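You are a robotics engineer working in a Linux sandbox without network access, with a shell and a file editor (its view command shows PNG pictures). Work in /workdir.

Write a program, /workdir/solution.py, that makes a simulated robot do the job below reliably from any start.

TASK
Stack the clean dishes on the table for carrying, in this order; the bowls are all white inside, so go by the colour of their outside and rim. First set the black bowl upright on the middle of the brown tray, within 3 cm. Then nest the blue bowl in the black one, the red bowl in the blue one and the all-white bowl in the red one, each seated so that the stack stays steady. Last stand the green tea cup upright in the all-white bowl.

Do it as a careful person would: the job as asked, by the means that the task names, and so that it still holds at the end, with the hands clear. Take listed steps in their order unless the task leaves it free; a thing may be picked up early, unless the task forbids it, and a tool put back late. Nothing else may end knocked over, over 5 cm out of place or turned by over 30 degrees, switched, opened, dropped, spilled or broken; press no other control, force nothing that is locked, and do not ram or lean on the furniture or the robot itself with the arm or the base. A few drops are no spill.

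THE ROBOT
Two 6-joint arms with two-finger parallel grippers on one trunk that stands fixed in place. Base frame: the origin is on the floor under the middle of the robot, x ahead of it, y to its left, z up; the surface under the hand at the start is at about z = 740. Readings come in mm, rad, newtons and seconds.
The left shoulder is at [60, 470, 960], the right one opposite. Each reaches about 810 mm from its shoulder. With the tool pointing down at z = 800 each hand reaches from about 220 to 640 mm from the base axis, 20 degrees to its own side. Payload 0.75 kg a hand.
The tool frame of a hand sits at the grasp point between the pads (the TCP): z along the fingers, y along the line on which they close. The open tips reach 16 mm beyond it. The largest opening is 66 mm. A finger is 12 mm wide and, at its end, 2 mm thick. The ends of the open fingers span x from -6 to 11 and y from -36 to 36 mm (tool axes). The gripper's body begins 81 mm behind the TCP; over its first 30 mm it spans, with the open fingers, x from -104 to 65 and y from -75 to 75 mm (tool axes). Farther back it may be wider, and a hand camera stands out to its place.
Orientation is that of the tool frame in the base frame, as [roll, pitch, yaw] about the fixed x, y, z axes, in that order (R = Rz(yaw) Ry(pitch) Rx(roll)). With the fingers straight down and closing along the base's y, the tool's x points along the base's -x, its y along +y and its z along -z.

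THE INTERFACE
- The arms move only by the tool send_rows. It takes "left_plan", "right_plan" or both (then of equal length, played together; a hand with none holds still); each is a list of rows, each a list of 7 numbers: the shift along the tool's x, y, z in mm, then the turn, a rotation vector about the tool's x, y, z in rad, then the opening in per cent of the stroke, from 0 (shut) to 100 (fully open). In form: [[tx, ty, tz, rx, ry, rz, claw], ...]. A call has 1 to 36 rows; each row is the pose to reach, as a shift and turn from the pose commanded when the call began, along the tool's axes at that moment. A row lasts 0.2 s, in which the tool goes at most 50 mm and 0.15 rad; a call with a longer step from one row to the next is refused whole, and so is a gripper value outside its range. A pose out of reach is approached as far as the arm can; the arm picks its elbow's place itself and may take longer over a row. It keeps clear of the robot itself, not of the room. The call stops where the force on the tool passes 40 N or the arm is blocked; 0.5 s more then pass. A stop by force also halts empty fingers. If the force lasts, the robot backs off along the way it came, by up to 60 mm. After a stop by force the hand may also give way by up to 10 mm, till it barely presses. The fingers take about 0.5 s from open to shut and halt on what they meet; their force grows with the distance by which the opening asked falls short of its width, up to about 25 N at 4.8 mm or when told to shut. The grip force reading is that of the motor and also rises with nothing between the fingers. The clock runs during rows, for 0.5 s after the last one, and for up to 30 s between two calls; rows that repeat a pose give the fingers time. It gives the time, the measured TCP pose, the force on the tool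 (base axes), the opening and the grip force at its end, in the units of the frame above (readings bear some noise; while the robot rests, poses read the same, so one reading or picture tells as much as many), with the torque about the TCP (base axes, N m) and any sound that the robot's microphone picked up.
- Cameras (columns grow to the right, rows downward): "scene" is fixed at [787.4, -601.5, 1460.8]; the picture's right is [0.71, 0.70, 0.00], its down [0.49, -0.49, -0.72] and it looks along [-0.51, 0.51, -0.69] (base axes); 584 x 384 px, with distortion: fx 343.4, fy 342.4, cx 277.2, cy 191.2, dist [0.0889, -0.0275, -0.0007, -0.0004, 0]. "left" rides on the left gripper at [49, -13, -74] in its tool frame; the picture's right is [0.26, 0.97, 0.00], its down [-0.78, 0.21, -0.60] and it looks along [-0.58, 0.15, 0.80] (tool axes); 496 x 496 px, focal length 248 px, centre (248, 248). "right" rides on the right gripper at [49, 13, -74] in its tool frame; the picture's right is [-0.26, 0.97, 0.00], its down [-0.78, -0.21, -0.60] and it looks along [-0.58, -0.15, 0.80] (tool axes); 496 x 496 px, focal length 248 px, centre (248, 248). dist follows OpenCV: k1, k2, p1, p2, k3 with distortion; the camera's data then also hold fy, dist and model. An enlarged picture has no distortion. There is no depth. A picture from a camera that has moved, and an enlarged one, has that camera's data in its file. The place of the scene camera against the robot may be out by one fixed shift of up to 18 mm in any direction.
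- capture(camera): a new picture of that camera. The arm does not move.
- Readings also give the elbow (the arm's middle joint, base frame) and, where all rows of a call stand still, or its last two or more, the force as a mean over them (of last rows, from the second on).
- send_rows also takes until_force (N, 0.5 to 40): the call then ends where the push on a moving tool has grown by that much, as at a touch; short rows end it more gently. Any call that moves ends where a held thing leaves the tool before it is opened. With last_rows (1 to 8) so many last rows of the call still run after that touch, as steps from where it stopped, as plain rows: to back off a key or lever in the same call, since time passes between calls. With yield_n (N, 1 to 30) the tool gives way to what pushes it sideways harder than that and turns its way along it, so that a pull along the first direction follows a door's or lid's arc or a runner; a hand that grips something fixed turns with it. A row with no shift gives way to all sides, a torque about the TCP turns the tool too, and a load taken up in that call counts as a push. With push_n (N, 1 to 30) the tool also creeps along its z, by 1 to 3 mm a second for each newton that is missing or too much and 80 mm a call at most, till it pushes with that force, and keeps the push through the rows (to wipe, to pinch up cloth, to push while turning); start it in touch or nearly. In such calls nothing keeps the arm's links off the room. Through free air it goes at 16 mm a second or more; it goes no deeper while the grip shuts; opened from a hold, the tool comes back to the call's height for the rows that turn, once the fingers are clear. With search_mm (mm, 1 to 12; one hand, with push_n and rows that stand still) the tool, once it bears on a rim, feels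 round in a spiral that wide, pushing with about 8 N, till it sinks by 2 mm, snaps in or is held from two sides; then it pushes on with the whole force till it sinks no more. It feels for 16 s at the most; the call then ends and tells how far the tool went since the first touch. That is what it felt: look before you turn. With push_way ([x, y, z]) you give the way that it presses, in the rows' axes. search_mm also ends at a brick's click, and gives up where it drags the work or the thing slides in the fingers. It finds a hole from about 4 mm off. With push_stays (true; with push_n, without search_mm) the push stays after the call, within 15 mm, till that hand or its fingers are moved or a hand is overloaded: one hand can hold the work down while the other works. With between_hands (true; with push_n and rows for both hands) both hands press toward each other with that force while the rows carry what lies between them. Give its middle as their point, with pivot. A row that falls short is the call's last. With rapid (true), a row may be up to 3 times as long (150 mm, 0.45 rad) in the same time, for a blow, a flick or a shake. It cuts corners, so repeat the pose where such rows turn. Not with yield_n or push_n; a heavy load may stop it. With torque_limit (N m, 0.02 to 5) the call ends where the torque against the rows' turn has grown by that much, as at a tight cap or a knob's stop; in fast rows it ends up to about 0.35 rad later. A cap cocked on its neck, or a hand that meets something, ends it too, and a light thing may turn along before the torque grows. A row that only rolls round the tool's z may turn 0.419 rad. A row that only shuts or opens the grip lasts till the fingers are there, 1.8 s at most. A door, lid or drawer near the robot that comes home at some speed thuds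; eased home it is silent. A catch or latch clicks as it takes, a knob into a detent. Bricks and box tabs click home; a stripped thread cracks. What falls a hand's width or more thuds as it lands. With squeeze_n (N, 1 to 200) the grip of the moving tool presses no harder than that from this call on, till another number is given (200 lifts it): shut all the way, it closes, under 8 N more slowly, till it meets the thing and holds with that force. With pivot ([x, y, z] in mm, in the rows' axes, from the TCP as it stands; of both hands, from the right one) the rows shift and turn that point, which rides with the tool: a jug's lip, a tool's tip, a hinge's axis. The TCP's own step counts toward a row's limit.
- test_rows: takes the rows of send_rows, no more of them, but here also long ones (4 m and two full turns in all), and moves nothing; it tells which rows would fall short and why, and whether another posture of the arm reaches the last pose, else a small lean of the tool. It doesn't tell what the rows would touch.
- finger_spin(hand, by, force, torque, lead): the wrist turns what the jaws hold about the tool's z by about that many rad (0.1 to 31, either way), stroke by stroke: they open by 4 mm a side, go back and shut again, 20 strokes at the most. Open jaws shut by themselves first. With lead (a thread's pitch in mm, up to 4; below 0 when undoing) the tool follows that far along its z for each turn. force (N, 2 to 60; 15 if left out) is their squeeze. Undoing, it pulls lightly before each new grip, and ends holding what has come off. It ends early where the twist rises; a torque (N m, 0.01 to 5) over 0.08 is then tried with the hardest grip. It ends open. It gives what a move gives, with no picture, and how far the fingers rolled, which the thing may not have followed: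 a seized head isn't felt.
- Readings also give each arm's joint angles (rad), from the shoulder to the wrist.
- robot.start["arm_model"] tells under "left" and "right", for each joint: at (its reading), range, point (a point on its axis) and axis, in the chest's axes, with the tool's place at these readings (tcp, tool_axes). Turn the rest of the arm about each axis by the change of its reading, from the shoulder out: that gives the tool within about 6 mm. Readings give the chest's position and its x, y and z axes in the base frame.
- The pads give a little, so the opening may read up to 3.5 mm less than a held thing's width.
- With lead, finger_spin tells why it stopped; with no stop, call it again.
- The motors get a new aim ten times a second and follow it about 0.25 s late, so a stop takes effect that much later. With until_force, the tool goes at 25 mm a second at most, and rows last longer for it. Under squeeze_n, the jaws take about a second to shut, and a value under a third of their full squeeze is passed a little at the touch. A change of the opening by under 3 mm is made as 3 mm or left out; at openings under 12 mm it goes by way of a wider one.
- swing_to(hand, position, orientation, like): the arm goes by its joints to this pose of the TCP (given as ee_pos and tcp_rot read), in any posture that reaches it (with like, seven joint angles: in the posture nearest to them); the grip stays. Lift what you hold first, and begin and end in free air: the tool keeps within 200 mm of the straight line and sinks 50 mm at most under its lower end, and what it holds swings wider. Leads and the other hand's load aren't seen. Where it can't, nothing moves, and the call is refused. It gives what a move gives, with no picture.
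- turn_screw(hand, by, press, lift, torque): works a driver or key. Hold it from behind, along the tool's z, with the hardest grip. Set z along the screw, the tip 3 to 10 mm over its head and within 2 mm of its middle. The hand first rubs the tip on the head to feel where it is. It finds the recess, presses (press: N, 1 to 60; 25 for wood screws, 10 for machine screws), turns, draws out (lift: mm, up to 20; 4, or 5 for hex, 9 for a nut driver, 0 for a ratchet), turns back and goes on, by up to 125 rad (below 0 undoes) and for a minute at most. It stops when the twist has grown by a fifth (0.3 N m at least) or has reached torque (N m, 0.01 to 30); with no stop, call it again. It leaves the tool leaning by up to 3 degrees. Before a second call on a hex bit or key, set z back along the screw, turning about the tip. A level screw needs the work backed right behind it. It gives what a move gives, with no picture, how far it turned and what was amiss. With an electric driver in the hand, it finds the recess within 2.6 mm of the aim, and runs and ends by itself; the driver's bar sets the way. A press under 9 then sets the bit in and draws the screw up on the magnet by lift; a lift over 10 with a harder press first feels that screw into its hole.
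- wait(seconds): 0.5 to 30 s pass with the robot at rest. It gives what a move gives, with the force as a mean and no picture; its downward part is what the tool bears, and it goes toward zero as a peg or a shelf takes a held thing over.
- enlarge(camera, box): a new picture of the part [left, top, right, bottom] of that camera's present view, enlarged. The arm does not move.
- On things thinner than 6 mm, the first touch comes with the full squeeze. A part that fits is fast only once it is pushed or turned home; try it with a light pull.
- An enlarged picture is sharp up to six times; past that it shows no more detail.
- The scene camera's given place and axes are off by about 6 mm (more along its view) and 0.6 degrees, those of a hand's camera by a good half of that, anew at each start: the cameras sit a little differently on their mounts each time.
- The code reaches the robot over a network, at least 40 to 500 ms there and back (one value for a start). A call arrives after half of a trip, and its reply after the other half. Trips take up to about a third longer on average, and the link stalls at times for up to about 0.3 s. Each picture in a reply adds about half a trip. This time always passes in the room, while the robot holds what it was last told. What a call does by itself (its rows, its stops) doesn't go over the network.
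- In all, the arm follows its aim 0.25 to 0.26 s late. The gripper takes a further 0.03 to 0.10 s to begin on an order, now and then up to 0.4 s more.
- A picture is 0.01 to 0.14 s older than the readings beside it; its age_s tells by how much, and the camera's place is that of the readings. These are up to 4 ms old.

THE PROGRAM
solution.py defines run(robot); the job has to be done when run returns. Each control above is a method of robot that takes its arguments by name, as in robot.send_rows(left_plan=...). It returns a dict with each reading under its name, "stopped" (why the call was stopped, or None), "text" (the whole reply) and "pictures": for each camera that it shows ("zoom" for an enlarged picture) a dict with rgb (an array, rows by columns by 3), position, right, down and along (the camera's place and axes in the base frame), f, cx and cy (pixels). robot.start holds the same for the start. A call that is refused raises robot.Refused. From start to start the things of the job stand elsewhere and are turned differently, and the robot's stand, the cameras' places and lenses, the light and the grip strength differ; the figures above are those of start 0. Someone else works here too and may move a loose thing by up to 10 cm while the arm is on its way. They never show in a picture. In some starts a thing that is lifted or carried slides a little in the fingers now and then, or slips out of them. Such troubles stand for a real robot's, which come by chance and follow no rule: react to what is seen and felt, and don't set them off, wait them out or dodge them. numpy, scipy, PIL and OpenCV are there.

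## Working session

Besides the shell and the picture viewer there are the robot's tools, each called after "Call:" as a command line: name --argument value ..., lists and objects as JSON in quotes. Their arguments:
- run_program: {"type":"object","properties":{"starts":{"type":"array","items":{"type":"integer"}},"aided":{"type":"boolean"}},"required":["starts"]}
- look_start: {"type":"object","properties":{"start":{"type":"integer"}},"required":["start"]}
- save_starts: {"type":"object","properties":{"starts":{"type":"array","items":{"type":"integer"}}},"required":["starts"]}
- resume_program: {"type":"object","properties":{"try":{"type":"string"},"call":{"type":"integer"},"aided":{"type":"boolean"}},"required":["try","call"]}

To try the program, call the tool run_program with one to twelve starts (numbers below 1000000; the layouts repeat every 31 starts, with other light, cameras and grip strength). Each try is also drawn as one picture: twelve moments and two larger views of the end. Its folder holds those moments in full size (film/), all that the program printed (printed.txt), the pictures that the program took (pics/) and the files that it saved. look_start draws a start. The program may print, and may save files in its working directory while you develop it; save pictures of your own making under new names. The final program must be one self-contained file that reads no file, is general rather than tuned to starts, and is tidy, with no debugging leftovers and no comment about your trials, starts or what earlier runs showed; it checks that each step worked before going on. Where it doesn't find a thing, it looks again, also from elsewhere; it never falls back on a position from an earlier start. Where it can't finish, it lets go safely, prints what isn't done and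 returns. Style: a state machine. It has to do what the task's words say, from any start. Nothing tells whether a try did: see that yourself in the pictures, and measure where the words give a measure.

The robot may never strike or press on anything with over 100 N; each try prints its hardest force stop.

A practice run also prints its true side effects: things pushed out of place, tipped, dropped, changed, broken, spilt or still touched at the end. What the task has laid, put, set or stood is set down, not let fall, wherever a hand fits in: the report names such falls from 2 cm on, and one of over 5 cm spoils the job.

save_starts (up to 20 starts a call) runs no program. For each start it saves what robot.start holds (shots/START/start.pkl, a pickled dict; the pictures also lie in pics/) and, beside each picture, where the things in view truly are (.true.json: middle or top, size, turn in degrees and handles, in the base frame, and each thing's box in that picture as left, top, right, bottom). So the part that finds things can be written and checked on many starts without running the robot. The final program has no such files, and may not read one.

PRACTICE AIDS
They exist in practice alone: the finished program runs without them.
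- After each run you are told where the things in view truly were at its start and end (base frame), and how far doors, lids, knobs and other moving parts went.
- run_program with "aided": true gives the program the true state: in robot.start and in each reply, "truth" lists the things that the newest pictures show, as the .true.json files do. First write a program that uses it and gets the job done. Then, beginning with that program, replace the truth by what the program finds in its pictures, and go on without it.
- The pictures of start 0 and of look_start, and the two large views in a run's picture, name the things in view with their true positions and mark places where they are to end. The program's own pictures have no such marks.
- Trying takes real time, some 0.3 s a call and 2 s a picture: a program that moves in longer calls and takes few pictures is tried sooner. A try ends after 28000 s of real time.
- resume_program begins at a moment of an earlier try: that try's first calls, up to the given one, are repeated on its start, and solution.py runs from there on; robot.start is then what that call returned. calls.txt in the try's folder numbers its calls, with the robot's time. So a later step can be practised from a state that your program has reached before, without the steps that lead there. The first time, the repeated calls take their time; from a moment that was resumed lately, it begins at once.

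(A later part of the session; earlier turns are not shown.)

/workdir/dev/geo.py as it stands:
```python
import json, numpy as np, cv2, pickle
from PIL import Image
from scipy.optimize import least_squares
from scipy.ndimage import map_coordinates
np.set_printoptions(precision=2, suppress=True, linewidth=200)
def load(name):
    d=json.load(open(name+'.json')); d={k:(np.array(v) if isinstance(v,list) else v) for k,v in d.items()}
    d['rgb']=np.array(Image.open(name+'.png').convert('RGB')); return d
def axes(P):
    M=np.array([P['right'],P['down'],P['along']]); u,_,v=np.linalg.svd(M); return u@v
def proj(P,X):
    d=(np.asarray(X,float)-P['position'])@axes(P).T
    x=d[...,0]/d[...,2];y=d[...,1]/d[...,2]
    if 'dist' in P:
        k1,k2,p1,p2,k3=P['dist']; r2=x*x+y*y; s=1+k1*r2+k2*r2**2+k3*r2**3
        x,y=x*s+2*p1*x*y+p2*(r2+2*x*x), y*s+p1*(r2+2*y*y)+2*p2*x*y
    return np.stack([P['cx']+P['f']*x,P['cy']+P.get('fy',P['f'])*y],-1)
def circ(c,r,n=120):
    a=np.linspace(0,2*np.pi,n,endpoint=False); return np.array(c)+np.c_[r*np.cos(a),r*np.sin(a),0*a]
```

```bash
cd /workdir && cat src/b_vision.py
```

```text
# ---------------------------------------------------------------- seeing

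def camera_pose(picture):
    u, _, vt = np.linalg.svd([picture["right"], picture["down"], picture["along"]])
    return Pose(np.asarray(picture["position"], float), (u @ vt).T)


class View:
    """A picture with its camera."""

    def __init__(self, picture, shift=0.0):
        self.rgb = picture["rgb"].astype(np.float32)
        camera = camera_pose(picture)
        self.pos, self.axes = camera.pos + shift, camera.rot.T
        self.focal = np.array([picture["f"], picture.get("fy", picture["f"])])
        self.middle = np.array([picture["cx"], picture["cy"]]) - 0.5
        self.dist = picture.get("dist", np.zeros(5))
        self.size = np.array(self.rgb.shape[1::-1])
        red, green, blue = np.moveaxis(self.rgb, 2, 0)
        self.white = float(np.percentile(self.rgb.min(2), 99.3))
        cast = np.median(self.rgb[self.rgb.min(2) >= self.white], axis=0) / self.white
        bluish = np.maximum(blue / cast[2] - red / cast[0] - 0.06 * self.white, 0)
        self.pale = gaussian_filter(np.maximum(self.rgb.min(2) - 1.5 * bluish, 0), 0.6)
        self.green = gaussian_filter(green - np.maximum(red, blue), 0.8)
        grey = self.pale / np.maximum(gaussian_filter(self.rgb.max(2), 0.6), 1)
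        self.whiteness = np.clip((self.pale / self.white - 0.4) / 0.3, 0, 1) * np.clip((grey - 0.58) / 0.12, 0, 1)

    def project(self, points):
        d = (points - self.pos) @ self.axes.T
        x, y = np.moveaxis(d[..., :2] / np.maximum(d[..., 2:], 1.0), -1, 0)
        k1, k2, p1, p2, k3 = self.dist
        r2 = np.minimum(x * x + y * y, 2.0)
        s = 1 + r2 * (k1 + r2 * (k2 + r2 * k3))
        bent = np.stack([x * s + 2 * p1 * x * y + p2 * (r2 + 2 * x * x),
                         y * s + 2 * p2 * x * y + p1 * (r2 + 2 * y * y)], -1)
        return bent * self.focal + self.middle

    def scale(self, point):
        """Pixels to a millimetre at that point."""
        return self.focal[0] / max((point - self.pos) @ self.axes[2], 30.0)

    def onto(self, point, z):
        """Where the line of sight through a point meets that height."""
        return self.pos + (point - self.pos) * (z - self.pos[2]) / (point[2] - self.pos[2])

    def shows(self, pixels, margin=0.0):
        return np.all((pixels >= margin) & (pixels <= self.size - 1 - margin), axis=-1)

    def sample(self, image, pixels):
        where = [pixels[..., 1], pixels[..., 0]]
        if image.ndim == 2:
            return map_coordinates(image, where, order=1, mode="nearest")
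        return np.stack([self.sample(image[..., c], pixels) for c in range(image.shape[2])], -1)

    def plane(self, centre, normal, reach, step):
        """A square grid of points on a plane, and where the picture shows them."""
        ticks = np.arange(-round(reach / step), round(reach / step) + 1) * step
        axes = turn_onto(UP, normal)
        points = centre + ticks[:, None, None] * axes[:, 0] + ticks[None, :, None] * axes[:, 1]
        return points, self.project(points)

    def normals(self, points, tangents, outward):
        """Where a curve shows, and its normals there toward the outward side."""
        pixels = self.project(points)
        along = unit(self.project(points + tangents) - pixels)
        across = np.c_[along[:, 1], -along[:, 0]]
        side = np.sum(across * (self.project(points + outward) - pixels), axis=1, keepdims=True)
        return pixels, np.where(side < 0, -across, across)

    def falls(self, image, pixels, normals, window, wanted=None):
        """The steepest fall of the image along each normal: its place and its depth."""
        offsets = np.linspace(-window, window, 2 * int(np.ceil(window * 3)) + 1)
        line = pixels[:, None] + normals[:, None] * offsets[:, None]
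        step = normals[:, None] * 1.1
        fall = self.sample(image, line - step) - self.sample(image, line + step)
        fall *= self.shows(line, 2)
        merit = fall * (1 - 0.25 * (offsets / window) ** 2)
        if wanted is not None:
            merit *= wanted(line, normals[:, None])
        best = np.argmax(merit, axis=1)
        rows = np.arange(len(pixels))
        inner = (best > 0) & (best < len(offsets) - 1)
        return line[rows, best], fall[rows, best] * inner


def peaks(score, apart, least, most):
    """Indices of the highest local maxima."""
    found = np.argwhere((score == maximum_filter(score, int(apart))) & (score > least))
    return [tuple(i) for i in sorted(found, key=lambda i: -score[tuple(i)])[:most]]


def ring_mean(image, inner, outer):
    n = int(np.ceil(outer))
    radius = np.hypot(*np.mgrid[-n:n + 1, -n:n + 1])
    ring = np.clip(np.minimum(radius - inner, outer - radius) + 0.5, 0, 1).astype(np.float32)
    return cv2.filter2D(image.astype(np.float32), -1, ring / ring.sum(), borderType=cv2.BORDER_CONSTANT)


def rim_guesses(view, dish, near, reach, most=6):
    """Rough places, the likeliest first, where a rim like this dish's may lie within reach of near."""
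    step = dish.edge / 20
    points, pixels = view.plane(near.centre, near.normal, reach + 1.6 * dish.edge, step)
    shown = view.shows(pixels)
    if dish.is_cup:
        mark = np.clip((view.sample(view.green, pixels) + 8) / 25, 0, 1) * shown
    else:
        mark = np.clip((view.sample(view.pale, pixels) / view.white - 0.5) / 0.25, 0, 1) * shown
    sizes = np.array([0.82, 0.88, 0.94, 1.0, 1.06, 1.13, 1.2])
    scores = []
    for r in 20 * sizes:
        if dish.is_cup:
            scores.append(ring_mean(mark, r, 1.14 * r) - ring_mean(mark, 0.5 * r, 0.92 * r))
        else:
            scores.append(ring_mean(mark, 0.75 * r, 0.97 * r) - ring_mean(mark, 1.03 * r, 1.22 * r))
    scores = np.array(scores) * (np.linalg.norm(points - near.centre, axis=-1) <= reach)
    size = sizes[scores.argmax(0)]
    return [Rim(view.pos + (points[i] - view.pos) / size[i], near.normal)
            for i in peaks(scores.max(0), 9, 0.2, most)]


def rim_edges(view, dish, rim, window, count=144):
    """Edge points near the rim's outline, their normals and whether each can be the rim's."""
    out = spokes(rim.normal, count)
    points = rim.centre + dish.edge * out
    pixels, normals = view.normals(points, np.cross(rim.normal, out), out)
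    if dish.is_cup:
        edges, fall = view.falls(-view.green, pixels, normals, window)
        return edges, normals, (fall > 9) & (view.sample(view.green, edges + 1.5 * normals) > 2)

    def white_inside(places, normals):
        return view.sample(view.whiteness, places - 2.8 * normals)

    edges, fall = view.falls(view.pale, pixels, normals, window, white_inside)
    good = (fall > 0.07 * view.white) & (white_inside(edges, normals) > 0.3)
    if dish.colour == "white":
        # Where the white outer wall shows below the rim, its lower outline is the stronger edge.
        wall = out * np.cos(dish.lean) - rim.normal * np.sin(dish.lean)
        facing = np.sum(wall * unit(view.pos - points), axis=1)
        good &= (facing < 0.02) | (facing * 22 * view.scale(rim.centre) > 2 * window + 2)
    return edges, normals, good


def fit_rim(view, dish, guess, slack=0.2, first=9.0):
    """Fit the rim's circle to the picture; slack is how far its axis may be from the guess's (rad)."""
    rim = guess
    across = spokes(guess.normal, 4)[:2]
    x = np.r_[guess.centre, 0.0, 0.0]
    scale = view.scale(guess.centre) * dish.edge / BLACK.edge
    count = 144
    start = spokes(guess.normal, count)

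    def unpack(x):
        return Rim(x[:3], unit(guess.normal + x[3:] @ across))

    for window in np.maximum(np.array([first, first, first / 2, 2.5, 1.5, 1.2]) * scale, 2.0):
        edges, normals, good = rim_edges(view, dish, rim, window, count)
        if good.sum() < count / 8:
            return None
        start = spokes(rim.normal, count)[good]
        was = rim.normal

        def misfit(x):
            now = unpack(x)
            pixels = view.project(now.centre + dish.edge * start @ turn_onto(was, now.normal).T)
            return np.sum((pixels - edges[good]) * normals[good], axis=1)

        soft = max(0.15 * window, 0.35)
        x = least_squares(lambda x: np.r_[misfit(x), soft * x[3:] / slack, soft * (x[:3] - guess.centre) / 60],
                          x, loss="cauchy", f_scale=soft, x_scale=[1, 1, 1, 0.02, 0.02], max_nfev=12).x
        rim = unpack(x)
    rim.seen = float(np.sum(np.abs(misfit(x)) < max(0.45 * scale, 0.6))) / count
    return rim


def rim_colours(view, dish, rim):
    """Colours on the far part of a bowl's rim and just beyond it, against the bowl's white inside."""
    out = spokes(rim.normal, 72)
    toward = unit(view.pos - rim.centre)
    out = out[(out @ toward < 0.25) & view.shows(view.project(rim.centre + 64 * out), 1)]
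    inside, band, beyond = (view.sample(view.rgb, view.project(rim.centre + (dish.edge + r) * out))
                            for r in (-4.0, 1.8, 6.5))
    clear = inside.min(1) > 0.5 * view.white
    if clear.sum() < 6:
        return None
    white = np.median(inside[clear], axis=0)
    return band[clear] / white, beyond[clear] / white


def tray_guesses(view, centre, reach, most=3):
    """Places where four straight edges form the tray's rectangle, the likeliest first."""
    step = 3.0
    points, pixels = view.plane(centre, UP, reach + 190, step)
    blur = max(0.4 * step * view.scale(centre), 0.5)
    flat = view.sample(gaussian_filter(np.log(view.rgb + 25), (blur, blur, 0)), pixels)
    shown = cv2.erode(view.shows(pixels).astype(np.uint8), np.ones((3, 3)))
    gx, gy = np.gradient(flat, axis=(0, 1))
    xx, yy, xy = (np.sum(a * b, -1) for a, b in ((gx, gx), (gy, gy), (gx, gy)))
    weight = shown / (xx + yy + 0.006)
    cos2, sin2 = (gaussian_filter(v * weight, 1.2) for v in (xx - yy, 2 * xy))
    size = flat.shape[0]
    middle = (size - 1) / 2
    long, short = (int(round(v / step)) for v in TRAY_HALF)
    yaws = np.radians(np.arange(0, 180, 3))
    scores = []
    for yaw in yaws:
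        warp = cv2.getRotationMatrix2D((middle, middle), -np.degrees(yaw), 1)
        aligned = cv2.warpAffine(cos2 * np.cos(2 * yaw) + sin2 * np.sin(2 * yaw), warp, (size, size))
        ends = np.sqrt(np.maximum(cv2.blur(aligned, (2 * short - 5, 1)), 0) + 0.02)
        sides = np.sqrt(np.maximum(cv2.blur(-aligned, (1, 2 * long - 5)), 0) + 0.02)
        score = (np.roll(ends, long, 0) + np.roll(ends, -long, 0) + np.roll(sides, short, 1) + np.roll(sides, -short, 1)) / 4
        scores.append(cv2.warpAffine(score, warp, (size, size), flags=cv2.INTER_LINEAR | cv2.WARP_INVERSE_MAP))
    scores = np.array(scores)
    brown = (flat[..., 0] > flat[..., 1] + 0.03) & (flat[..., 0] > np.log(110))
    allowed = (np.linalg.norm(points - centre, axis=-1) <= reach) & (ring_mean(brown, -1, short - 3) > 0.3)
    best = scores.max(0) * allowed
    return [Tray(points[i], yaws[scores[(slice(None), *i)].argmax()]) for i in peaks(best, 15, 0.4, most)]


def tray_side_scores(view, tray, side, offsets):
    """How well the rim fits at each offset of one side: its top is lighter than the brown wall that shows."""
    out, along = heading(tray.yaw + side * np.pi / 2), heading(tray.yaw + (side + 1) * np.pi / 2)
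    middle = tray.centre + TRAY_HALF[side % 2] * out
    stations = np.linspace(-1, 1, 25) * (TRAY_HALF[1 - side % 2] - 15)
    line = middle + stations[:, None, None] * along + offsets[None, :, None] * out
    toward = view.pos - middle
    wall_at = max(4.0, 1.5 / view.scale(middle)) * (1 if toward @ out > 0.2 * toward[2] else -1)
    top, wall = (np.log(view.sample(view.rgb, view.project(line + k * out)) + 20) for k in (0, wall_at))
    step = np.clip((top - wall).mean(-1) / 0.25, -0.5, 1)
    brown = np.clip((wall[..., 0] - wall[..., 2] - 0.3) / 0.35, 0, 1)
    return gaussian_filter(np.mean(step * brown * view.shows(view.project(line), 2), axis=0), 0.8)


def fit_tray(view, guess, slack):
    """Move the guess onto the tray's rim, whose size may seem off by slack; gives the tray and its score."""
    offsets = np.arange(-24.0, 24.1)
    stretch = 0.2 * ((offsets[:, None] + offsets) / slack) ** 2
    best, best_score = guess, 0.0
    for yaw in guess.yaw + np.radians(np.arange(-4.5, 4.6, 0.75)):
        sides = [tray_side_scores(view, Tray(guess.centre, yaw), side, offsets) for side in range(4)]
        sides = [np.sqrt(np.maximum(s, 0) + 0.02) for s in sides]
        centre, score = guess.centre, 0.0
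        for side in (0, 1):
            pair = sides[side][:, None] + sides[side + 2] - stretch
            i, j = np.unravel_index(pair.argmax(), pair.shape)
            centre = centre + heading(yaw + side * np.pi / 2) * (offsets[i] - offsets[j]) / 2
            score += pair[i, j] / 4
        if score > best_score:
            best, best_score = Tray(centre, yaw), score
    return best, best_score


def green_cans(view, cup):
    """Tall green things on the table, other than the cup at that rim."""
    green = (view.green > 6).astype(np.uint8)
    if cup is not None:
        for depth in np.linspace(0, CUP.height, 5):
            centre = cup.centre - depth * cup.normal
            cv2.circle(green, np.round(view.project(centre)).astype(int).tolist(), int(48 * view.scale(centre)), 0, -1)
    green = gaussian_filter(green.astype(np.float32), 10 * view.scale(TABLE_MIDDLE))
    points, _ = view.plane(TABLE_MIDDLE, UP, TABLE_REACH, 8.0)
    pixels = view.project(points + np.linspace(-5, CAN_HEIGHT - 20, 8)[:, None, None, None] * UP)
    score = np.mean(view.sample(green, pixels) * view.shows(pixels), axis=0)
    return [Obstacle(points[i] + CAN_HEIGHT * UP, CAN_RADIUS + 12) for i in peaks(score, 15, 0.25, 1)]
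```

```bash
cd /workdir && cat src/c_look.py src/d_arm.py
```

```text
def bowl_colour(view, dish, rim):
    """The colour of the bowl whose rim was fitted as this dish's; None where it can't be told."""
    colours = rim_colours(view, dish, rim)
    if colours is None:
        return None
    band, beyond = colours
    red, green, blue = np.median(band, axis=0)
    if blue > 0.6 and blue > 1.2 * red:
        return "blue"
    if np.median(np.abs(band - beyond).max(1)) < 0.09:
        return "white"
    if red > 0.7 and green < 0.62 * red and blue > 0.7 * green:
        return "red"
    if red < 0.62 and green < 1.15 * red:
        return "black"
    return None


def rims_near(view, dish, near, reach, slack, least, height):
    """Rims of this dish's size within reach of near, and within height of its plane."""
    for guess in [near] + rim_guesses(view, dish, near, reach, 4):
        rim = fit_rim(view, dish, guess, slack)
        if rim is not None and rim.seen >= least:
            above, aside, tilt = rim.offset_from(near)
            if abs(above) < height and length(aside) < 1.3 * reach and tilt < 2.5 * slack + 0.05:
                yield rim


def most_seen(rims):
    best = None
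    for rim in rims:
        if best is None or rim.seen > best.seen:
            best = rim
        if best.seen > 0.7:
            break
    return best


def find_rim(view, dish, near, reach, height, slack=0.2, least=0.55):
    """The rim of the dish of this colour within reach of near; else None."""
    return most_seen(rim for rim in rims_near(view, dish, near, reach, slack, least, height)
                     if dish.is_cup or bowl_colour(view, dish, rim) == dish.colour)


def follow_rim(view, dish, near, reach, least):
    """The rim of a dish that is known to be close to near, and may be mostly hidden; else None."""
    return most_seen(rims_near(view, dish, near, reach, 0.2, least, reach))


def still_there(view, dish, rim):
    """Whether part of this rim still shows at its place."""
    edges, _, good = rim_edges(view, dish, rim, 5 * view.scale(rim.centre))
    outline = view.project(rim.centre + dish.edge * spokes(rim.normal, len(edges)))
    return np.mean(good & (np.linalg.norm(edges - outline, axis=1) < 2.5 * view.scale(rim.centre))) > 0.2


# Outline of the open fingers' ends in the left hand's tool frame; the right hand is its mirror image.
FINGER_OUTLINES = np.array([
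    [[-11.5, -36.2, -19.4], [-0.7, -33.4, 16.0], [9.7, -33.4, 16.0], [15.5, -44.7, -11.5]],
    [[-9.0, 33.0, -17.8], [-0.8, 32.2, 16.0], [9.3, 32.2, 16.0], [13.5, 42.6, -5.4]]])
HAND_CAMERA = np.array([48.7, -12.8, -73.6])


def camera_offset(view, tool, mirror):
    """How far a hand's camera sits from its stated place (tool axes), by the open fingers in its picture."""
    points, tangents, outward = [], [], []
    for outline in FINGER_OUTLINES * [1, mirror, 1]:
        for k, shares in enumerate((np.linspace(0, 0.95, 18), np.linspace(0.2, 0.75, 6), np.linspace(0.05, 1, 18))):
            along = unit(outline[k + 1] - outline[k])
            for share in shares:
                points.append(outline[k] + share * (outline[k + 1] - outline[k]))
                tangents.append(along)
                outward.append(unit(points[-1] - outline.mean(0)))
    points = np.array(points) @ tool.rot.T + tool.pos
    _, normals = view.normals(points, np.array(tangents) @ tool.rot.T, np.array(outward) @ tool.rot.T)
    dark = -gaussian_filter(np.log(view.rgb.max(2) + 12), 0.7)

    def outline_at(offsets):
        return view.project(points - (offsets @ tool.rot.T)[..., None, :])

    ticks = np.arange(-9.0, 9.1, 1.0)
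    grid = np.stack(np.meshgrid(ticks, ticks, ticks), -1).reshape(-1, 3)
    pixels = outline_at(grid)
    contrast = view.sample(dark, pixels - 3 * normals) - view.sample(dark, pixels + 3 * normals)
    offset = grid[np.clip(contrast, 0, 0.7).sum(1).argmax()]
    for window in (4.0, 2.5):
        edges, fall = view.falls(dark, outline_at(offset), normals, window)

        def misfit(offset):
            return np.sum((outline_at(offset) - edges) * normals, axis=1)[fall > 0.2]

        if np.mean(fall > 0.2) < 0.6:
            return None
        offset = least_squares(misfit, offset, loss="cauchy", f_scale=0.6).x
    return offset if np.sum(np.abs(misfit(offset)) < 1.0) > 0.65 * len(points) else None


class Eye:
    """A camera, and the searches that are made with it."""

    def __init__(self, robot, name):
        self.robot, self.name = robot, name
        self.whole = None

    def view(self, picture):
        raise NotImplementedError

    def look(self):
        self.whole = self.view(self.robot.capture(camera=self.name)["pictures"][self.name])
        return self.whole

    def zoom(self, point, radius):
        """An enlarged view of a ball; the camera must not have moved since the last look."""
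        size = self.whole.size
        half = np.clip(1.1 * radius * self.whole.scale(point), size[1] / 12, size[1] / 2) * size / size[1]
        middle = np.clip(self.whole.project(point), half, size - half)
        box = np.round(np.r_[middle - half, middle + half]).astype(int).tolist()
        return self.view(self.robot.enlarge(camera=self.name, box=box)["pictures"]["zoom"])

    def find_dishes(self, dishes):
        """The rims of those of the dishes that the last look shows on the table."""
        found = {}
        for model in (BLACK, CUP):
            level = at_height(TABLE_MIDDLE, TABLE_Z + model.height)
            for guess in rim_guesses(self.whole, model, Rim(level, UP), TABLE_REACH, 7):
                wanted = [dish for dish in dishes if dish.is_cup == model.is_cup and dish not in found]
                if not wanted:
                    break
                near = Rim(self.whole.onto(guess.centre, level[2] + 15), UP)
                view = self.zoom(near.centre, 110)
                for dish in wanted:
                    rim = find_rim(view, dish, near, 70, 60)
                    if rim is not None:
                        found[dish] = rim
                        break
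        return found

    def find_tray(self, near=TABLE_MIDDLE, reach=400.0):
        """The tray, if the last look shows it within reach of that point."""
        best, best_score = None, 0.7
        for guess in tray_guesses(self.whole, at_height(near, TABLE_Z + TRAY_HEIGHT), reach):
            tray, score = fit_tray(self.zoom(guess.centre, 190), guess, 6)
            if score > best_score:
                best, best_score = tray, score
            if best_score > 0.8:
                break
        return best


class SceneCamera(Eye):
    def __init__(self, robot):
        super().__init__(robot, "scene")
        self.shift = np.zeros(3)

    def view(self, picture):
        return View(picture, self.shift)

    def level(self, rims):
        """Correct the camera's height by dishes that stand on the table; gives their rims anew."""
        errors = [TABLE_Z + dish.height - rim.centre[2] for dish, rim in rims.items()]
        change = UP * np.median(errors) if len(errors) >= 3 else 0 * UP
        self.shift = self.shift + change
        self.whole.pos = self.whole.pos + change
        return {dish: rim.shifted(change) for dish, rim in rims.items()}


# ---------------------------------------------------------------- moving

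JOINTS = [0, 1, 3, 4, 5, 6]
FULL_OPENING = 66.0
WRIST_REACH = 600.0

# Balls (x, y, z, radius in the tool frame) that amply cover a hand with its camera, and a dish in it.
HAND_HULL = np.array([[0, 0, -5, 42], [0, 0, -55, 56], [49, 0, -74, 35], [-62, 0, -115, 52], [30, 0, -115, 52],
                      [0, 45, -110, 45], [0, -45, -110, 45], [0, 0, -165, 58]], float)
DISH_HULL = np.array([[0, 50, 35, 65], [0, -50, 35, 65]], float)
LINK_RADIUS = 52.0


class Stopped(Exception):
    """A move ended early."""


class Arm(Eye):
    """One arm with its camera: its kinematics, and moves that make up for the lag of its soft joints."""

    def __init__(self, robot, name, both):
        super().__init__(robot, name)
        self.both = both
        self.mirror = 1 if name == "left" else -1
        model = robot.start["arm_model"][name]
        chest = Pose(np.array(robot.start["chest position"]), np.array(robot.start["chest axes"]).T)
        self.zero = np.array(model["at"])[JOINTS]
        self.limits = np.array(model["range"])[JOINTS]
        self.points = np.array(model["point"])[JOINTS] @ chest.rot.T + chest.pos
        self.axes = unit(np.array(model["axis"])[JOINTS] @ chest.rot.T)
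        self.tool = chest @ Pose(np.array(model["tcp"]), Rotation.from_matrix(np.array(model["tool_axes"]).T).as_matrix())
        self.shoulder = self.points[1]
        self.hand_length = length(self.points[4] - self.tool.pos)
        # How far a joint's command is ahead of its reading while it rises, and while it falls.
        self.lag_rising = np.array([5, 11, 12, 4, -8, 9]) * 1e-3
        self.lag_falling = np.array([-3, -22, -5, -6, -20, -2]) * 1e-3
        self.opening = FULL_OPENING
        self.camera_offset = None
        self.read(robot.start)
        self.command = self.slack_command()
        picture = robot.start["pictures"][name]
        self.camera_axes = self.pose.rot.T @ camera_pose(picture).rot
        self.camera_offset = camera_offset(self.view(picture), self.pose, self.mirror)

    def read(self, reply):
        self.joints = np.array(reply[self.name + "_joint angles"])[JOINTS]
        self.pose = Pose(np.array(reply[self.name + "_ee_pos"]),
                         Rotation.from_euler("xyz", reply[self.name + "_tcp_rot"]).as_matrix())
        self.gap = reply[self.name + "_finger_gap"]

    @property
    def holds(self):
        return self.opening == 0 and self.gap > 2.0

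    @property
    def other(self):
        return self.both[1 - self.both.index(self)]

    def slack_command(self):
        """The command under which the arm stays where it is and presses on nothing."""
        return self.joints + (self.lag_rising + self.lag_falling) / 2

    def forward(self, joints):
        """The tool's pose, and each joint's place and axis."""
        link, places, axes = Pose(np.zeros(3), np.eye(3)), [], []
        for point, axis, angle in zip(self.points, self.axes, joints - self.zero):
            places.append(link.pos + link.rot @ point)
            axes.append(link.rot @ axis)
            rot = turn(axis * angle)
            link = link @ Pose(point - rot @ point, rot)
        return link @ self.tool, np.array(places), np.array(axes)

    def solve(self, pose, seed):
        """The joint angles nearest to seed for a pose, and how far they miss it."""
        joints = np.array(seed, float)
        for _ in range(30):
            now, places, axes = self.forward(joints)
            error = np.r_[pose.pos - now.pos, 200 * turn_vector(pose.rot @ now.rot.T)]
            if length(error) < 0.03:
                break
            jacobian = np.vstack([np.cross(axes, now.pos - places).T, 200 * axes.T])
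            step = np.linalg.solve(jacobian.T @ jacobian + 30 * np.eye(6), jacobian.T @ error)
            joints += step * min(1.0, 0.5 / np.abs(step).max())
            joints[2] = max(joints[2], 0.2)
        return joints, length(error)

    def posture_near(self, pose):
        """Joint angles, with the elbow up, that come as near to a pose as can be."""
        toward = pose.pos - self.hand_length * pose.rot[:, 2] - self.shoulder
        swing = wrapped(azimuth_of(toward) - azimuth_of(self.points[4] - self.shoulder))
        seed = np.array([self.zero[0] + swing * np.sign(self.axes[0, 2]), 0.4, 1.2, 0.0, 1.4, 0.0])
        now, _, axes = self.forward(seed)
        seed[5] = np.arctan2(np.cross(now.rot[:, 0], pose.rot[:, 0]) @ axes[5], now.rot[:, 0] @ pose.rot[:, 0])
        joints = self.solve(pose, seed)[0]
        joints[5] = wrapped(joints[5])
        return joints

    def posture(self, pose):
        """Joint angles for a pose, with room to spare in every joint; else None."""
        if length(pose.pos - self.hand_length * pose.rot[:, 2] - self.shoulder) > WRIST_REACH:
            return None
        joints = self.posture_near(pose)
        reached = length(self.forward(joints)[0].pos - pose.pos) < 0.5
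        roomy = np.all((joints > self.limits[:, 0] + 0.08) & (joints < self.limits[:, 1] - 0.08))
        return joints if reached and roomy and joints[4] > 0.3 and abs(joints[3]) < 1.5 else None

    def hull(self, joints, loaded):
        """Balls that cover the forearm and the hand in that posture."""
        pose, places, _ = self.forward(joints)
        hand = np.vstack([HAND_HULL, DISH_HULL]) if loaded else HAND_HULL
        forearm = np.linspace(places[2], places[4], 7)
        return np.r_[np.c_[hand[:, :3] @ pose.rot.T + pose.pos, hand[:, 3]], np.c_[forearm, np.full(7, LINK_RADIUS)]]

    def room(self, way, others_joints=None, loaded=False):
        """The least room between this arm, in these postures, and the other arm."""
        other = self.other.hull(self.other.joints if others_joints is None else others_joints, self.other.holds)
        own = np.vstack([self.hull(joints, loaded or self.holds) for joints in way])
        return float(np.min(np.linalg.norm(own[:, None, :3] - other[:, :3], axis=-1) - own[:, 3:] - other[:, 3]))

    def send(self, commands, opening):
        """Send joint commands as rows."""
        poses = [self.forward(self.command)[0]]
        for joints in commands:
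            poses += path_between(poses[-1], self.forward(joints)[0], 47.0, 0.14)
        self.opening = opening
        for first in range(0, len(poses) - 1, 36):
            start = poses[first].inverse()
            rows = [[*(start @ pose).pos, *turn_vector((start @ pose).rot), 100 * opening / FULL_OPENING]
                    for pose in poses[first + 1:first + 37]]
            reply = self.robot.send_rows(**{self.name + "_plan": np.round(rows, 5).tolist()})
            for arm in self.both:
                arm.read(reply)
            if reply["stopped"]:
                self.command = self.slack_command()
                raise Stopped(reply["stopped"])
        self.command = np.array(commands[-1])

    def follow(self, way, opening=None, free=True):
        """Go through these joint angles, one a row, and come to rest; a move in free air shows the lags anew."""
        if self.room(way) < min(10.0, self.room([self.joints]) - 3):
            raise Stopped("the other arm is in the way")
        before, reached, command = self.joints, self.joints.copy(), self.command.copy()
        commands, last_way = [], np.zeros(6)
        for joints in way:
            moving = np.abs(joints - reached) > 0.0015
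            moving |= (joints - reached) * last_way > 0
            last_way = np.where(moving, np.sign(joints - reached), last_way)
            command = np.where(moving, joints + np.where(last_way > 0, self.lag_rising, self.lag_falling), command)
            reached = np.where(moving, joints, reached)
            commands.append(command)
        self.send(commands + commands[-1:] * 2, self.opening if opening is None else opening)
        if not free:
            return
        lag = self.command - self.joints
        driven = (self.joints - before) * last_way > 0.0025
        rose, fell = (driven & (last_way > 0)) | (lag > self.lag_rising), (driven & (last_way < 0)) | (lag < self.lag_falling)
        self.lag_rising = np.where(rose, lag, np.maximum(self.lag_rising, lag + 0.006 * fell))
        self.lag_falling = np.where(fell, lag, np.minimum(self.lag_falling, lag - 0.006 * rose))

    def glide(self, poses, opening=None, free=True):
        """Go through these poses, one a row."""
        here = self.forward(self.joints)[0]
        correction = self.pose.inverse() @ here
        way = [self.joints]
        for pose in poses:
            joints, miss = self.solve(pose @ correction, way[-1])
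            if miss > 8:
                raise Stopped("out of reach")
            way.append(np.clip(joints, self.limits[:, 0] + 0.02, self.limits[:, 1] - 0.02))
        self.follow(way[1:], opening, free)

    def move(self, pose, opening=None, step=12.0, free=True):
        """Go straight to a pose."""
        self.glide(path_between(self.pose, pose, step, 0.05), opening, free)

    def swing(self, joints, opening):
        """Go by the joints to a posture, through free air, unless the arm is there."""
        if np.abs(joints - self.joints).max() < 0.06 and opening == self.opening:
            return
        poses = [self.forward(between)[0] for between in np.linspace(self.joints, joints, 13)]
        rows = sum(max(length(b.pos - a.pos) / 32, length(turn_vector(b.rot @ a.rot.T)) / 0.1) for a, b in zip(poses, poses[1:]))
        self.follow([self.joints + s * (joints - self.joints) for s in eased(rows)], opening)

    def set_fingers(self, opening):
        self.send([self.command] * 5, opening)

    def relax(self):
        self.send([self.slack_command()] * 2, self.opening)

    def sink(self, most):
        """Go down in short steps, by most at the farthest; tells whether something stopped the hand."""
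        start, heights = self.pose, []
        for depth in np.linspace(0, most, int(np.ceil(most / 4)) + 1)[1:]:
            self.move(start.shifted(-depth * UP), free=False)
            heights.append(self.pose.pos[2])
            if len(heights) > 2 and heights[-3] - heights[-1] < 3.2:
                return True
        return False

    def view(self, picture):
        """A picture of this hand's camera, from where the camera truly sits on the hand."""
        place = HAND_CAMERA * [1, self.mirror, 1] + (0 if self.camera_offset is None else self.camera_offset)
        camera = self.pose @ Pose(place, self.camera_axes)
        right, down, along = camera.rot.T
        return View(dict(picture, position=camera.pos, right=right, down=down, along=along))

    def look(self):
        """A new picture; open fingers in it show where the camera sits, if that isn't known yet."""
        view = super().look()
        if self.camera_offset is None and self.gap > FULL_OPENING - 1:
            self.camera_offset = camera_offset(view, self.pose, self.mirror)
            if self.camera_offset is not None:
                view.pos = view.pos + self.pose.rot @ self.camera_offset
        return view


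def eased(rows):
    """Shares of a way of so many rows at full speed, with a soft start and end."""
    count = int(np.ceil(rows)) + 3
    speed = np.minimum(np.minimum(np.arange(1, count + 1), np.arange(count, 0, -1)), 4)
    return np.cumsum(speed) / speed.sum()


def blend(a, b, share):
    return Pose(a.pos + share * (b.pos - a.pos), turn(share * turn_vector(b.rot @ a.rot.T)) @ a.rot)


def path_between(a, b, step, angle):
    count = max(1, int(np.ceil(max(length(b.pos - a.pos) / step, length(turn_vector(b.rot @ a.rot.T)) / angle))))
    return [blend(a, b, k / count) for k in range(1, count + 1)]
```

```bash
cd /workdir && cat src/e_grip.py; cat dev/trace.py dev/build.sh dev/lib.py
```

```text
# ---------------------------------------------------------------- gripping

TIP = np.array([4.5, 0.0, 16.0])      # between the fingertips, in the tool frame
GRIP_OPENING = 32.0
STANDOFF = 130.0                      # how far back from a grip the hand first looks
CARRY_ROOM = 28.0                     # between a carried dish and what it passes
ARM_ROOM = 30.0                       # between the two arms
PARK = np.array([110.0, 210.0, 1010.0])


@dataclass(frozen=True)
class Grip:
    """A pinch of a rim: where round the dish, which way the hand faces, and its pitch about the closing line."""
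    azimuth: float
    facing: int
    pitch: float = 0.0

    def pose(self, dish, rim, back=0.0):
        """The tool's pose on that rim, or so far back from it along the fingers."""
        out = heading(self.azimuth)
        down = -out * np.sin(dish.lean) - UP * np.cos(dish.lean)
        closing = self.facing * (UP * np.sin(dish.lean) - out * np.cos(dish.lean))
        rot = turn(closing * self.pitch) @ np.c_[np.cross(closing, down), closing, down]
        half = (dish.bite - 4 * abs(np.sin(self.pitch))) / 2
        tip = out * 0.975 * (dish.inner + dish.outer) / 2 + half * (down + rot[:, 2] / np.cos(self.pitch))
        return Pose(rim.centre, turn_onto(UP, rim.normal)) @ Pose(tip - rot @ (TIP + back * UP), rot)


def bite_of(rim):
    """How far the fingertips are below a rim that is given in the tool frame."""
    return float((rim.centre - TIP) @ rim.normal)


def park_posture(arm):
    """Over the robot's own deck, out of the cameras' way."""
    ahead = heading(azimuth_of(PARK * [1, arm.mirror, 1] - arm.shoulder))
    return arm.posture(Pose(PARK * [1, arm.mirror, 1], np.c_[-ahead, np.cross(UP, ahead), -UP]))


def watch_postures(arm, point):
    """Postures, the best first, in which this hand's camera sees a point ahead of its open fingers."""
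    postures = []
    for elevation, swerve in ((0.72, 0.0), (0.9, 0.0), (0.72, 0.45), (1.1, 0.0), (0.9, -0.35)):
        sight = -heading(azimuth_of(arm.shoulder - point) - arm.mirror * swerve) * np.cos(elevation) - UP * np.sin(elevation)
        across = unit(np.cross(UP, sight))
        rot = np.c_[np.cross(across, sight), across, sight] @ turn_onto(unit(np.array([-0.24, 0.11 * arm.mirror, 0.96])), UP)
        for distance in (360, 320, 285):
            joints = arm.posture(Pose(point - distance * sight - rot @ (HAND_CAMERA * [1, arm.mirror, 1]), rot))
            if joints is not None:
                postures.append(joints)
                break
    return postures


PLATFORM_FRONT, PLATFORM_TOP = 175.0, 835.0      # the deck on which the arms stand

# Balls (x, y, z, radius in the tool frame) that cover the half-open fingers and the gripper's front.
HAND_BALLS = np.array(
    [[4.5, s * y, z, r] for s in (-1, 1) for y, z, r in ((17, 13, 6), (19, -4, 10), (23, -28, 15), (28, -55, 21))]
    + [[x, y, -96, 15] for x in (-25, 25) for y in (-62, -30, 0, 30, 62)]
    + [[x, y, -96, 15] for x in (-91, -60, 52) for y in (-22, 22)] + [[49, 0, -74, 22]], float)


def clearance(pose, obstacles):
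    """The least room between the hand at this pose and the obstacles or the robot's deck."""
    balls = HAND_BALLS[:, :3] @ pose.rot.T + pose.pos
    sides = [(balls[:, 0] - PLATFORM_FRONT, balls[:, 2] - PLATFORM_TOP)]
    sides += [(np.linalg.norm((balls - o.top)[:, :2], axis=1) - o.radius, balls[:, 2] - o.top[2]) for o in obstacles]
    beside, above = np.moveaxis(np.array(sides), 1, 0)
    room = np.where((beside > 0) & (above > 0), np.hypot(beside, above), np.maximum(beside, above))
    return float(np.min(room - HAND_BALLS[:, 3]))


def grip_cost(arm, grip, dish, rim, backs, obstacles):
    """How awkward a grip is on that rim and so far back from it; infinite where it can't be made."""
    room = min(clearance(grip.pose(dish, rim, back), obstacles) for back in (0, 30, 60))
    if room < 6:
        return np.inf
    # Things that no camera has shown can only stand beyond the dish.
    cost = max(0.0, 32 - room) / 8 + max(0.0, np.cos(grip.azimuth)) * np.clip((rim.centre[0] - 380) / 100, 0, 2)
    for back in backs:
        joints = arm.posture(grip.pose(dish, rim, back))
        if joints is None:
            return np.inf
        strain = [4 * (0.9 - joints[2]), 3 * (joints[2] - 2.3), 3 * (0.7 - joints[4]), 8 * (joints[1] - 0.95),
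                  2 * (abs(joints[5]) - 2.4), abs(joints[3]) - 0.7]
        cost += np.sum(np.maximum(strain, 0)) / len(backs)
    return cost


@dataclass
class Plan:
    arm: Arm
    take: Grip
    leave: Grip
    cost: float

    def way(self, dish, source, target):
        """Postures that the arm passes from here on, roughly."""
        poses = [] if self.arm.holds else [self.take.pose(dish, source, back) for back in (STANDOFF, 0)]
        poses += [self.leave.pose(dish, target.shifted(height * UP)) for height in (100, 0)]
        stops = [self.arm.joints] + [self.arm.posture_near(pose) for pose in poses]
        return np.vstack([np.linspace(a, b, 7) for a, b in zip(stops, stops[1:])])


def arm_plan(arm, dish, source, target, obstacles, tried):
    """The easiest grips with which this arm takes the dish at source and leaves it at target; else None."""
    toward_source, toward_target = (azimuth_of(arm.shoulder - rim.centre) for rim in (source, target))
    by_source, by_target = ([o for o in obstacles if apart(o.top, rim.centre) > 40] for rim in (source, target))

    def take_cost(grip):
        repeats = sum(g.facing == grip.facing and abs(wrapped(g.azimuth - grip.azimuth)) < 0.3 for g in tried)
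        return (0.15 * abs(grip.azimuth - toward_source) + 0.7 * repeats
                + grip_cost(arm, grip, dish, source, (0, STANDOFF), by_source))

    def leave_cost(grip):
        return (0.8 * abs(grip.azimuth - toward_target) + grip_cost(arm, grip, dish, target, (0,), by_target)
                + grip_cost(arm, grip, dish, target.shifted(70 * UP), (0,), by_target) / 2)

    best = None
    for pitch in (0.0, 0.25, -0.25, 0.5, -0.5, 0.75, -0.75):
        if best is not None and best.cost < 4 * abs(pitch):
            break
        for facing in (arm.mirror, -arm.mirror):
            take = min((Grip(toward_source + a, facing, pitch) for a in np.radians(np.arange(-150, 181, 30))), key=take_cost)
            leave = min((Grip(toward_target + a, facing, pitch) for a in np.radians(np.arange(-75, 76, 25))), key=leave_cost)
            plan = Plan(arm, take, leave, take_cost(take) + leave_cost(leave) + 4 * abs(pitch))
            if np.isfinite(plan.cost) and (best is None or plan.cost < best.cost - 0.05):
                if arm.room(plan.way(dish, source, target), park_posture(arm.other), loaded=True) > ARM_ROOM:
                    best = plan
    return best


def best_plan(arms, dish, source, target, obstacles, tried=()):
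    """The easiest plan of either arm; grips that were tried before count as harder."""
    plans = [arm_plan(arm, dish, source, target, obstacles, tried) for arm in arms]
    return min((plan for plan in plans if plan is not None), key=lambda plan: plan.cost, default=None)


def carry_height(dish, point, obstacles):
    """The height of the rim at which a dish safely passes over this point."""
    tops = [o.top[2] - max(0.0, apart(o.top, point) - o.radius - dish.outer - CARRY_ROOM) for o in obstacles]
    return max(tops + [TABLE_Z + TRAY_HEIGHT]) + CARRY_ROOM + dish.height


def carry_path(arm, dish, held, upright, joints, obstacles):
    """Poses that take a held dish, upright and no higher than need be, to where it is in that posture."""
    start, end = arm.forward(arm.joints)[0], arm.forward(joints)[0]
    swing = (joints[0] - arm.joints[0]) * arm.axes[0]
    rows = max(length(end.pos - start.pos) / 22, np.abs(joints - arm.joints).max() / 0.08)
    poses, height = [arm.pose], 0.0
    for share in np.r_[0, eased(rows)]:
        pose = arm.forward(arm.joints + share * (joints - arm.joints))[0] @ start.inverse() @ arm.pose
        rim = held.through(pose)
        height = max(height, carry_height(dish, rim.centre, obstacles))
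        level = Rim(at_height(rim.centre, height), turn((share - 1) * swing) @ upright)
        poses += path_between(poses[-1], rim.onto(level) @ pose, *((32, 0.1) if share else (12, 0.05)))
    return poses[1:]


def free_spots(dish, tray, obstacles):
    """Rims for this dish at places on the table before the tray where nothing stands."""
    spots = []
    for x in (0, 45, 90, 135):
        for y in range(-200, 201, 50):
            centre = at_height(tray.centre + [170 + x, y, 0], TABLE_Z + dish.height)
            beside = np.abs((centre - tray.centre) @ turn(tray.yaw * UP))[:2] - TRAY_HALF
            room = min([length(np.maximum(beside, 0))] + [apart(o.top, centre) - o.radius for o in obstacles])
            if room > dish.outer + CARRY_ROOM and centre[0] < 590:
                spots.append(Rim(centre, UP))
    return spots




np.set_printoptions(precision=1, suppress=True, linewidth=200)
def run(robot):
    import time, sys
    L=open('trace.txt','w'); last={'n':0,'t':0,'truth':None}
    def log(*a): print(*a,file=L,flush=True)
    def deg(a): return round(float(np.degrees(a)),1)
    def brief(t): return f"{np.array(t['centre']).astype(int)}t{t['tilt']}y{t['yaw']:.0f}"
    class Tap:
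        start=robot.start; Refused=robot.Refused
        def __getattr__(s,n):
            def f(**k):
                last['n']+=1; r=getattr(robot,n)(**k); last['t']=r.get('t',last['t'])
                if r.get('truth'): last['truth']=r['truth']
                if r.get('stopped'): log('   !! stopped',last['n'],r['stopped'],'|',r['text'][:0].replace('\n',' / '))
                for key in r:
                    if 'sound' in key and r[key]: log('   !! sound',r[key])
                if n=='send_rows': last['F']={h:np.array(r[h+'_force']) for h in('left','right')}
                return r
            return f
    def true(p):
        if not last['truth']: return ''
        T=[t for t in last['truth'] if t['name'] in('rice bowl','tea cup') and apart(np.array(t['centre']),p)<80]
        return 'TRUE '+' '.join(brief(t) for t in sorted(T,key=lambda t:-t['centre'][2])[:2])
    g=globals()
    def traced(fr,view,dish,near,reach,*a,**k):
        r=fr(view,dish,near,reach,*a,**k); who=sys._getframe(2).f_code.co_name
        if who=='find_dishes' and r is None: return r
        x=''
        if r is not None and who=='straddle': x='togo %s'%(job.arm.pose.inverse()@job.plan.take.pose(dish,r)).pos
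        if r is not None and who=='feel_dish': h=r.through(job.arm.pose.inverse()); x='gap %.1f bite %.1f %s %s'%(job.arm.gap,bite_of(h),h.centre,h.normal*57.3)
        if r is not None and who in('sight','check'): a_,s_,t_=r.offset_from(job.goal); x='above %.1f aside %s tilt %.1f F %s'%(a_,s_[:2],deg(t_),last['F'][job.arm.name])
        log('   #%d %s %s'%(last['n'],who,dish.colour),'NONE' if r is None else '%s d%s n%.1f s%.2f'%(r.centre.round(),(r.centre-near.centre).round(),deg(angle_between(r.normal,UP)),r.seen),x,true((r or near).centre))
        return r
    for nm in('find_rim','follow_rim'): g[nm]=lambda *a,_f=g[nm],**k:traced(_f,*a,**k)
    job=Job(Tap()); log('offsets',[a.camera_offset for a in job.arms])
    sb=job.setback
    def setback(reason,then): log('   SETBACK',reason); print('setback @%d %s: %s'%(last['n'],job.dish.colour if len(job.stack)<5 else '',reason[:150])); return sb(reason,then)
    job.setback=setback
    def wrap(name):
        f=getattr(job,name)
        def w():
            log('%s #%d t%.0f'%(name.upper(),last['n'],last['t'])); r=f()
            if name=='choose' and job.plan: p=job.plan; log('   ',job.dish.colour if len(job.stack)<5 else '',p.arm.name,'az %.0f/%.0f f%d p%.2f c%.1f'%(deg(p.take.azimuth),deg(p.leave.azimuth),p.take.facing,p.take.pitch,p.cost),'tray',job.tray.centre,'cans',[c.top for c in job.cans],'shift',job.scene.shift)
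            if name in('set_down','pinch'): log('   F',last['F'][job.arm.name],'gap',job.arm.gap,'z',job.arm.pose.pos[2])
            return r
        setattr(job,name,w)
    for name in 'step_aside survey search choose watch reach straddle pinch lift carry aim lower set_down release check recover put_back let_go finish report'.split(): wrap(name)
    job.run()
    if last['truth']: log('END',[t['name'][-4:]+brief(t) for t in last['truth']])
cd /workdir; cat src/a_head.py src/b_vision.py src/c_look.py src/d_arm.py src/e_grip.py src/f_job.py "$@" > solution.py
import sys, os
sys.path.insert(0,'/workdir/dev')
from geo import load
from mont import mont
from PIL import Image
import pickle, json, glob
for f in ('a_head','b_vision','c_look','d_arm','e_grip'):
    exec(compile(open(f'/workdir/src/{f}.py').read(),f,'exec'))
np.set_printoptions(precision=2, suppress=True, linewidth=200)
def draw(view,dish,rim,im=None,col=(0,255,0)):
    im=np.ascontiguousarray(view.rgb.astype(np.uint8)) if im is None else im
    for p in view.project(rim.centre+dish.edge*spokes(rim.normal,72)): cv2.circle(im,tuple(int(round(x)) for x in p),1,col,-1)
    return im
def picture(run,call):
    """the picture taken by that call number"""
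    d=glob.glob(f'/workdir/runs/{run}')[0]
    calls=[int(l.split()[0]) for l in open(d+'/calls.txt') if l.split()[-1] in('capture','enlarge')]
    names=sorted(n[:-4] for n in glob.glob(d+'/pics/*.png') if not os.path.basename(n).startswith('000_'))
    names.sort(key=lambda n:int(os.path.basename(n).split('_')[0]))
    return load(names[calls.index(call)])
def show(run,calls,cols=4,size=400):
    ims=[]
    for c in calls:
        im=picture(run,c)['rgb']; im=np.ascontiguousarray(cv2.resize(im,(size,size*im.shape[0]//im.shape[1]),interpolation=cv2.INTER_AREA)); cv2.putText(im,str(c),(4,18),0,.6,(0,255,0),2); ims.append(im)
    mont(ims,cols,'/workdir/dev/m.png')
```

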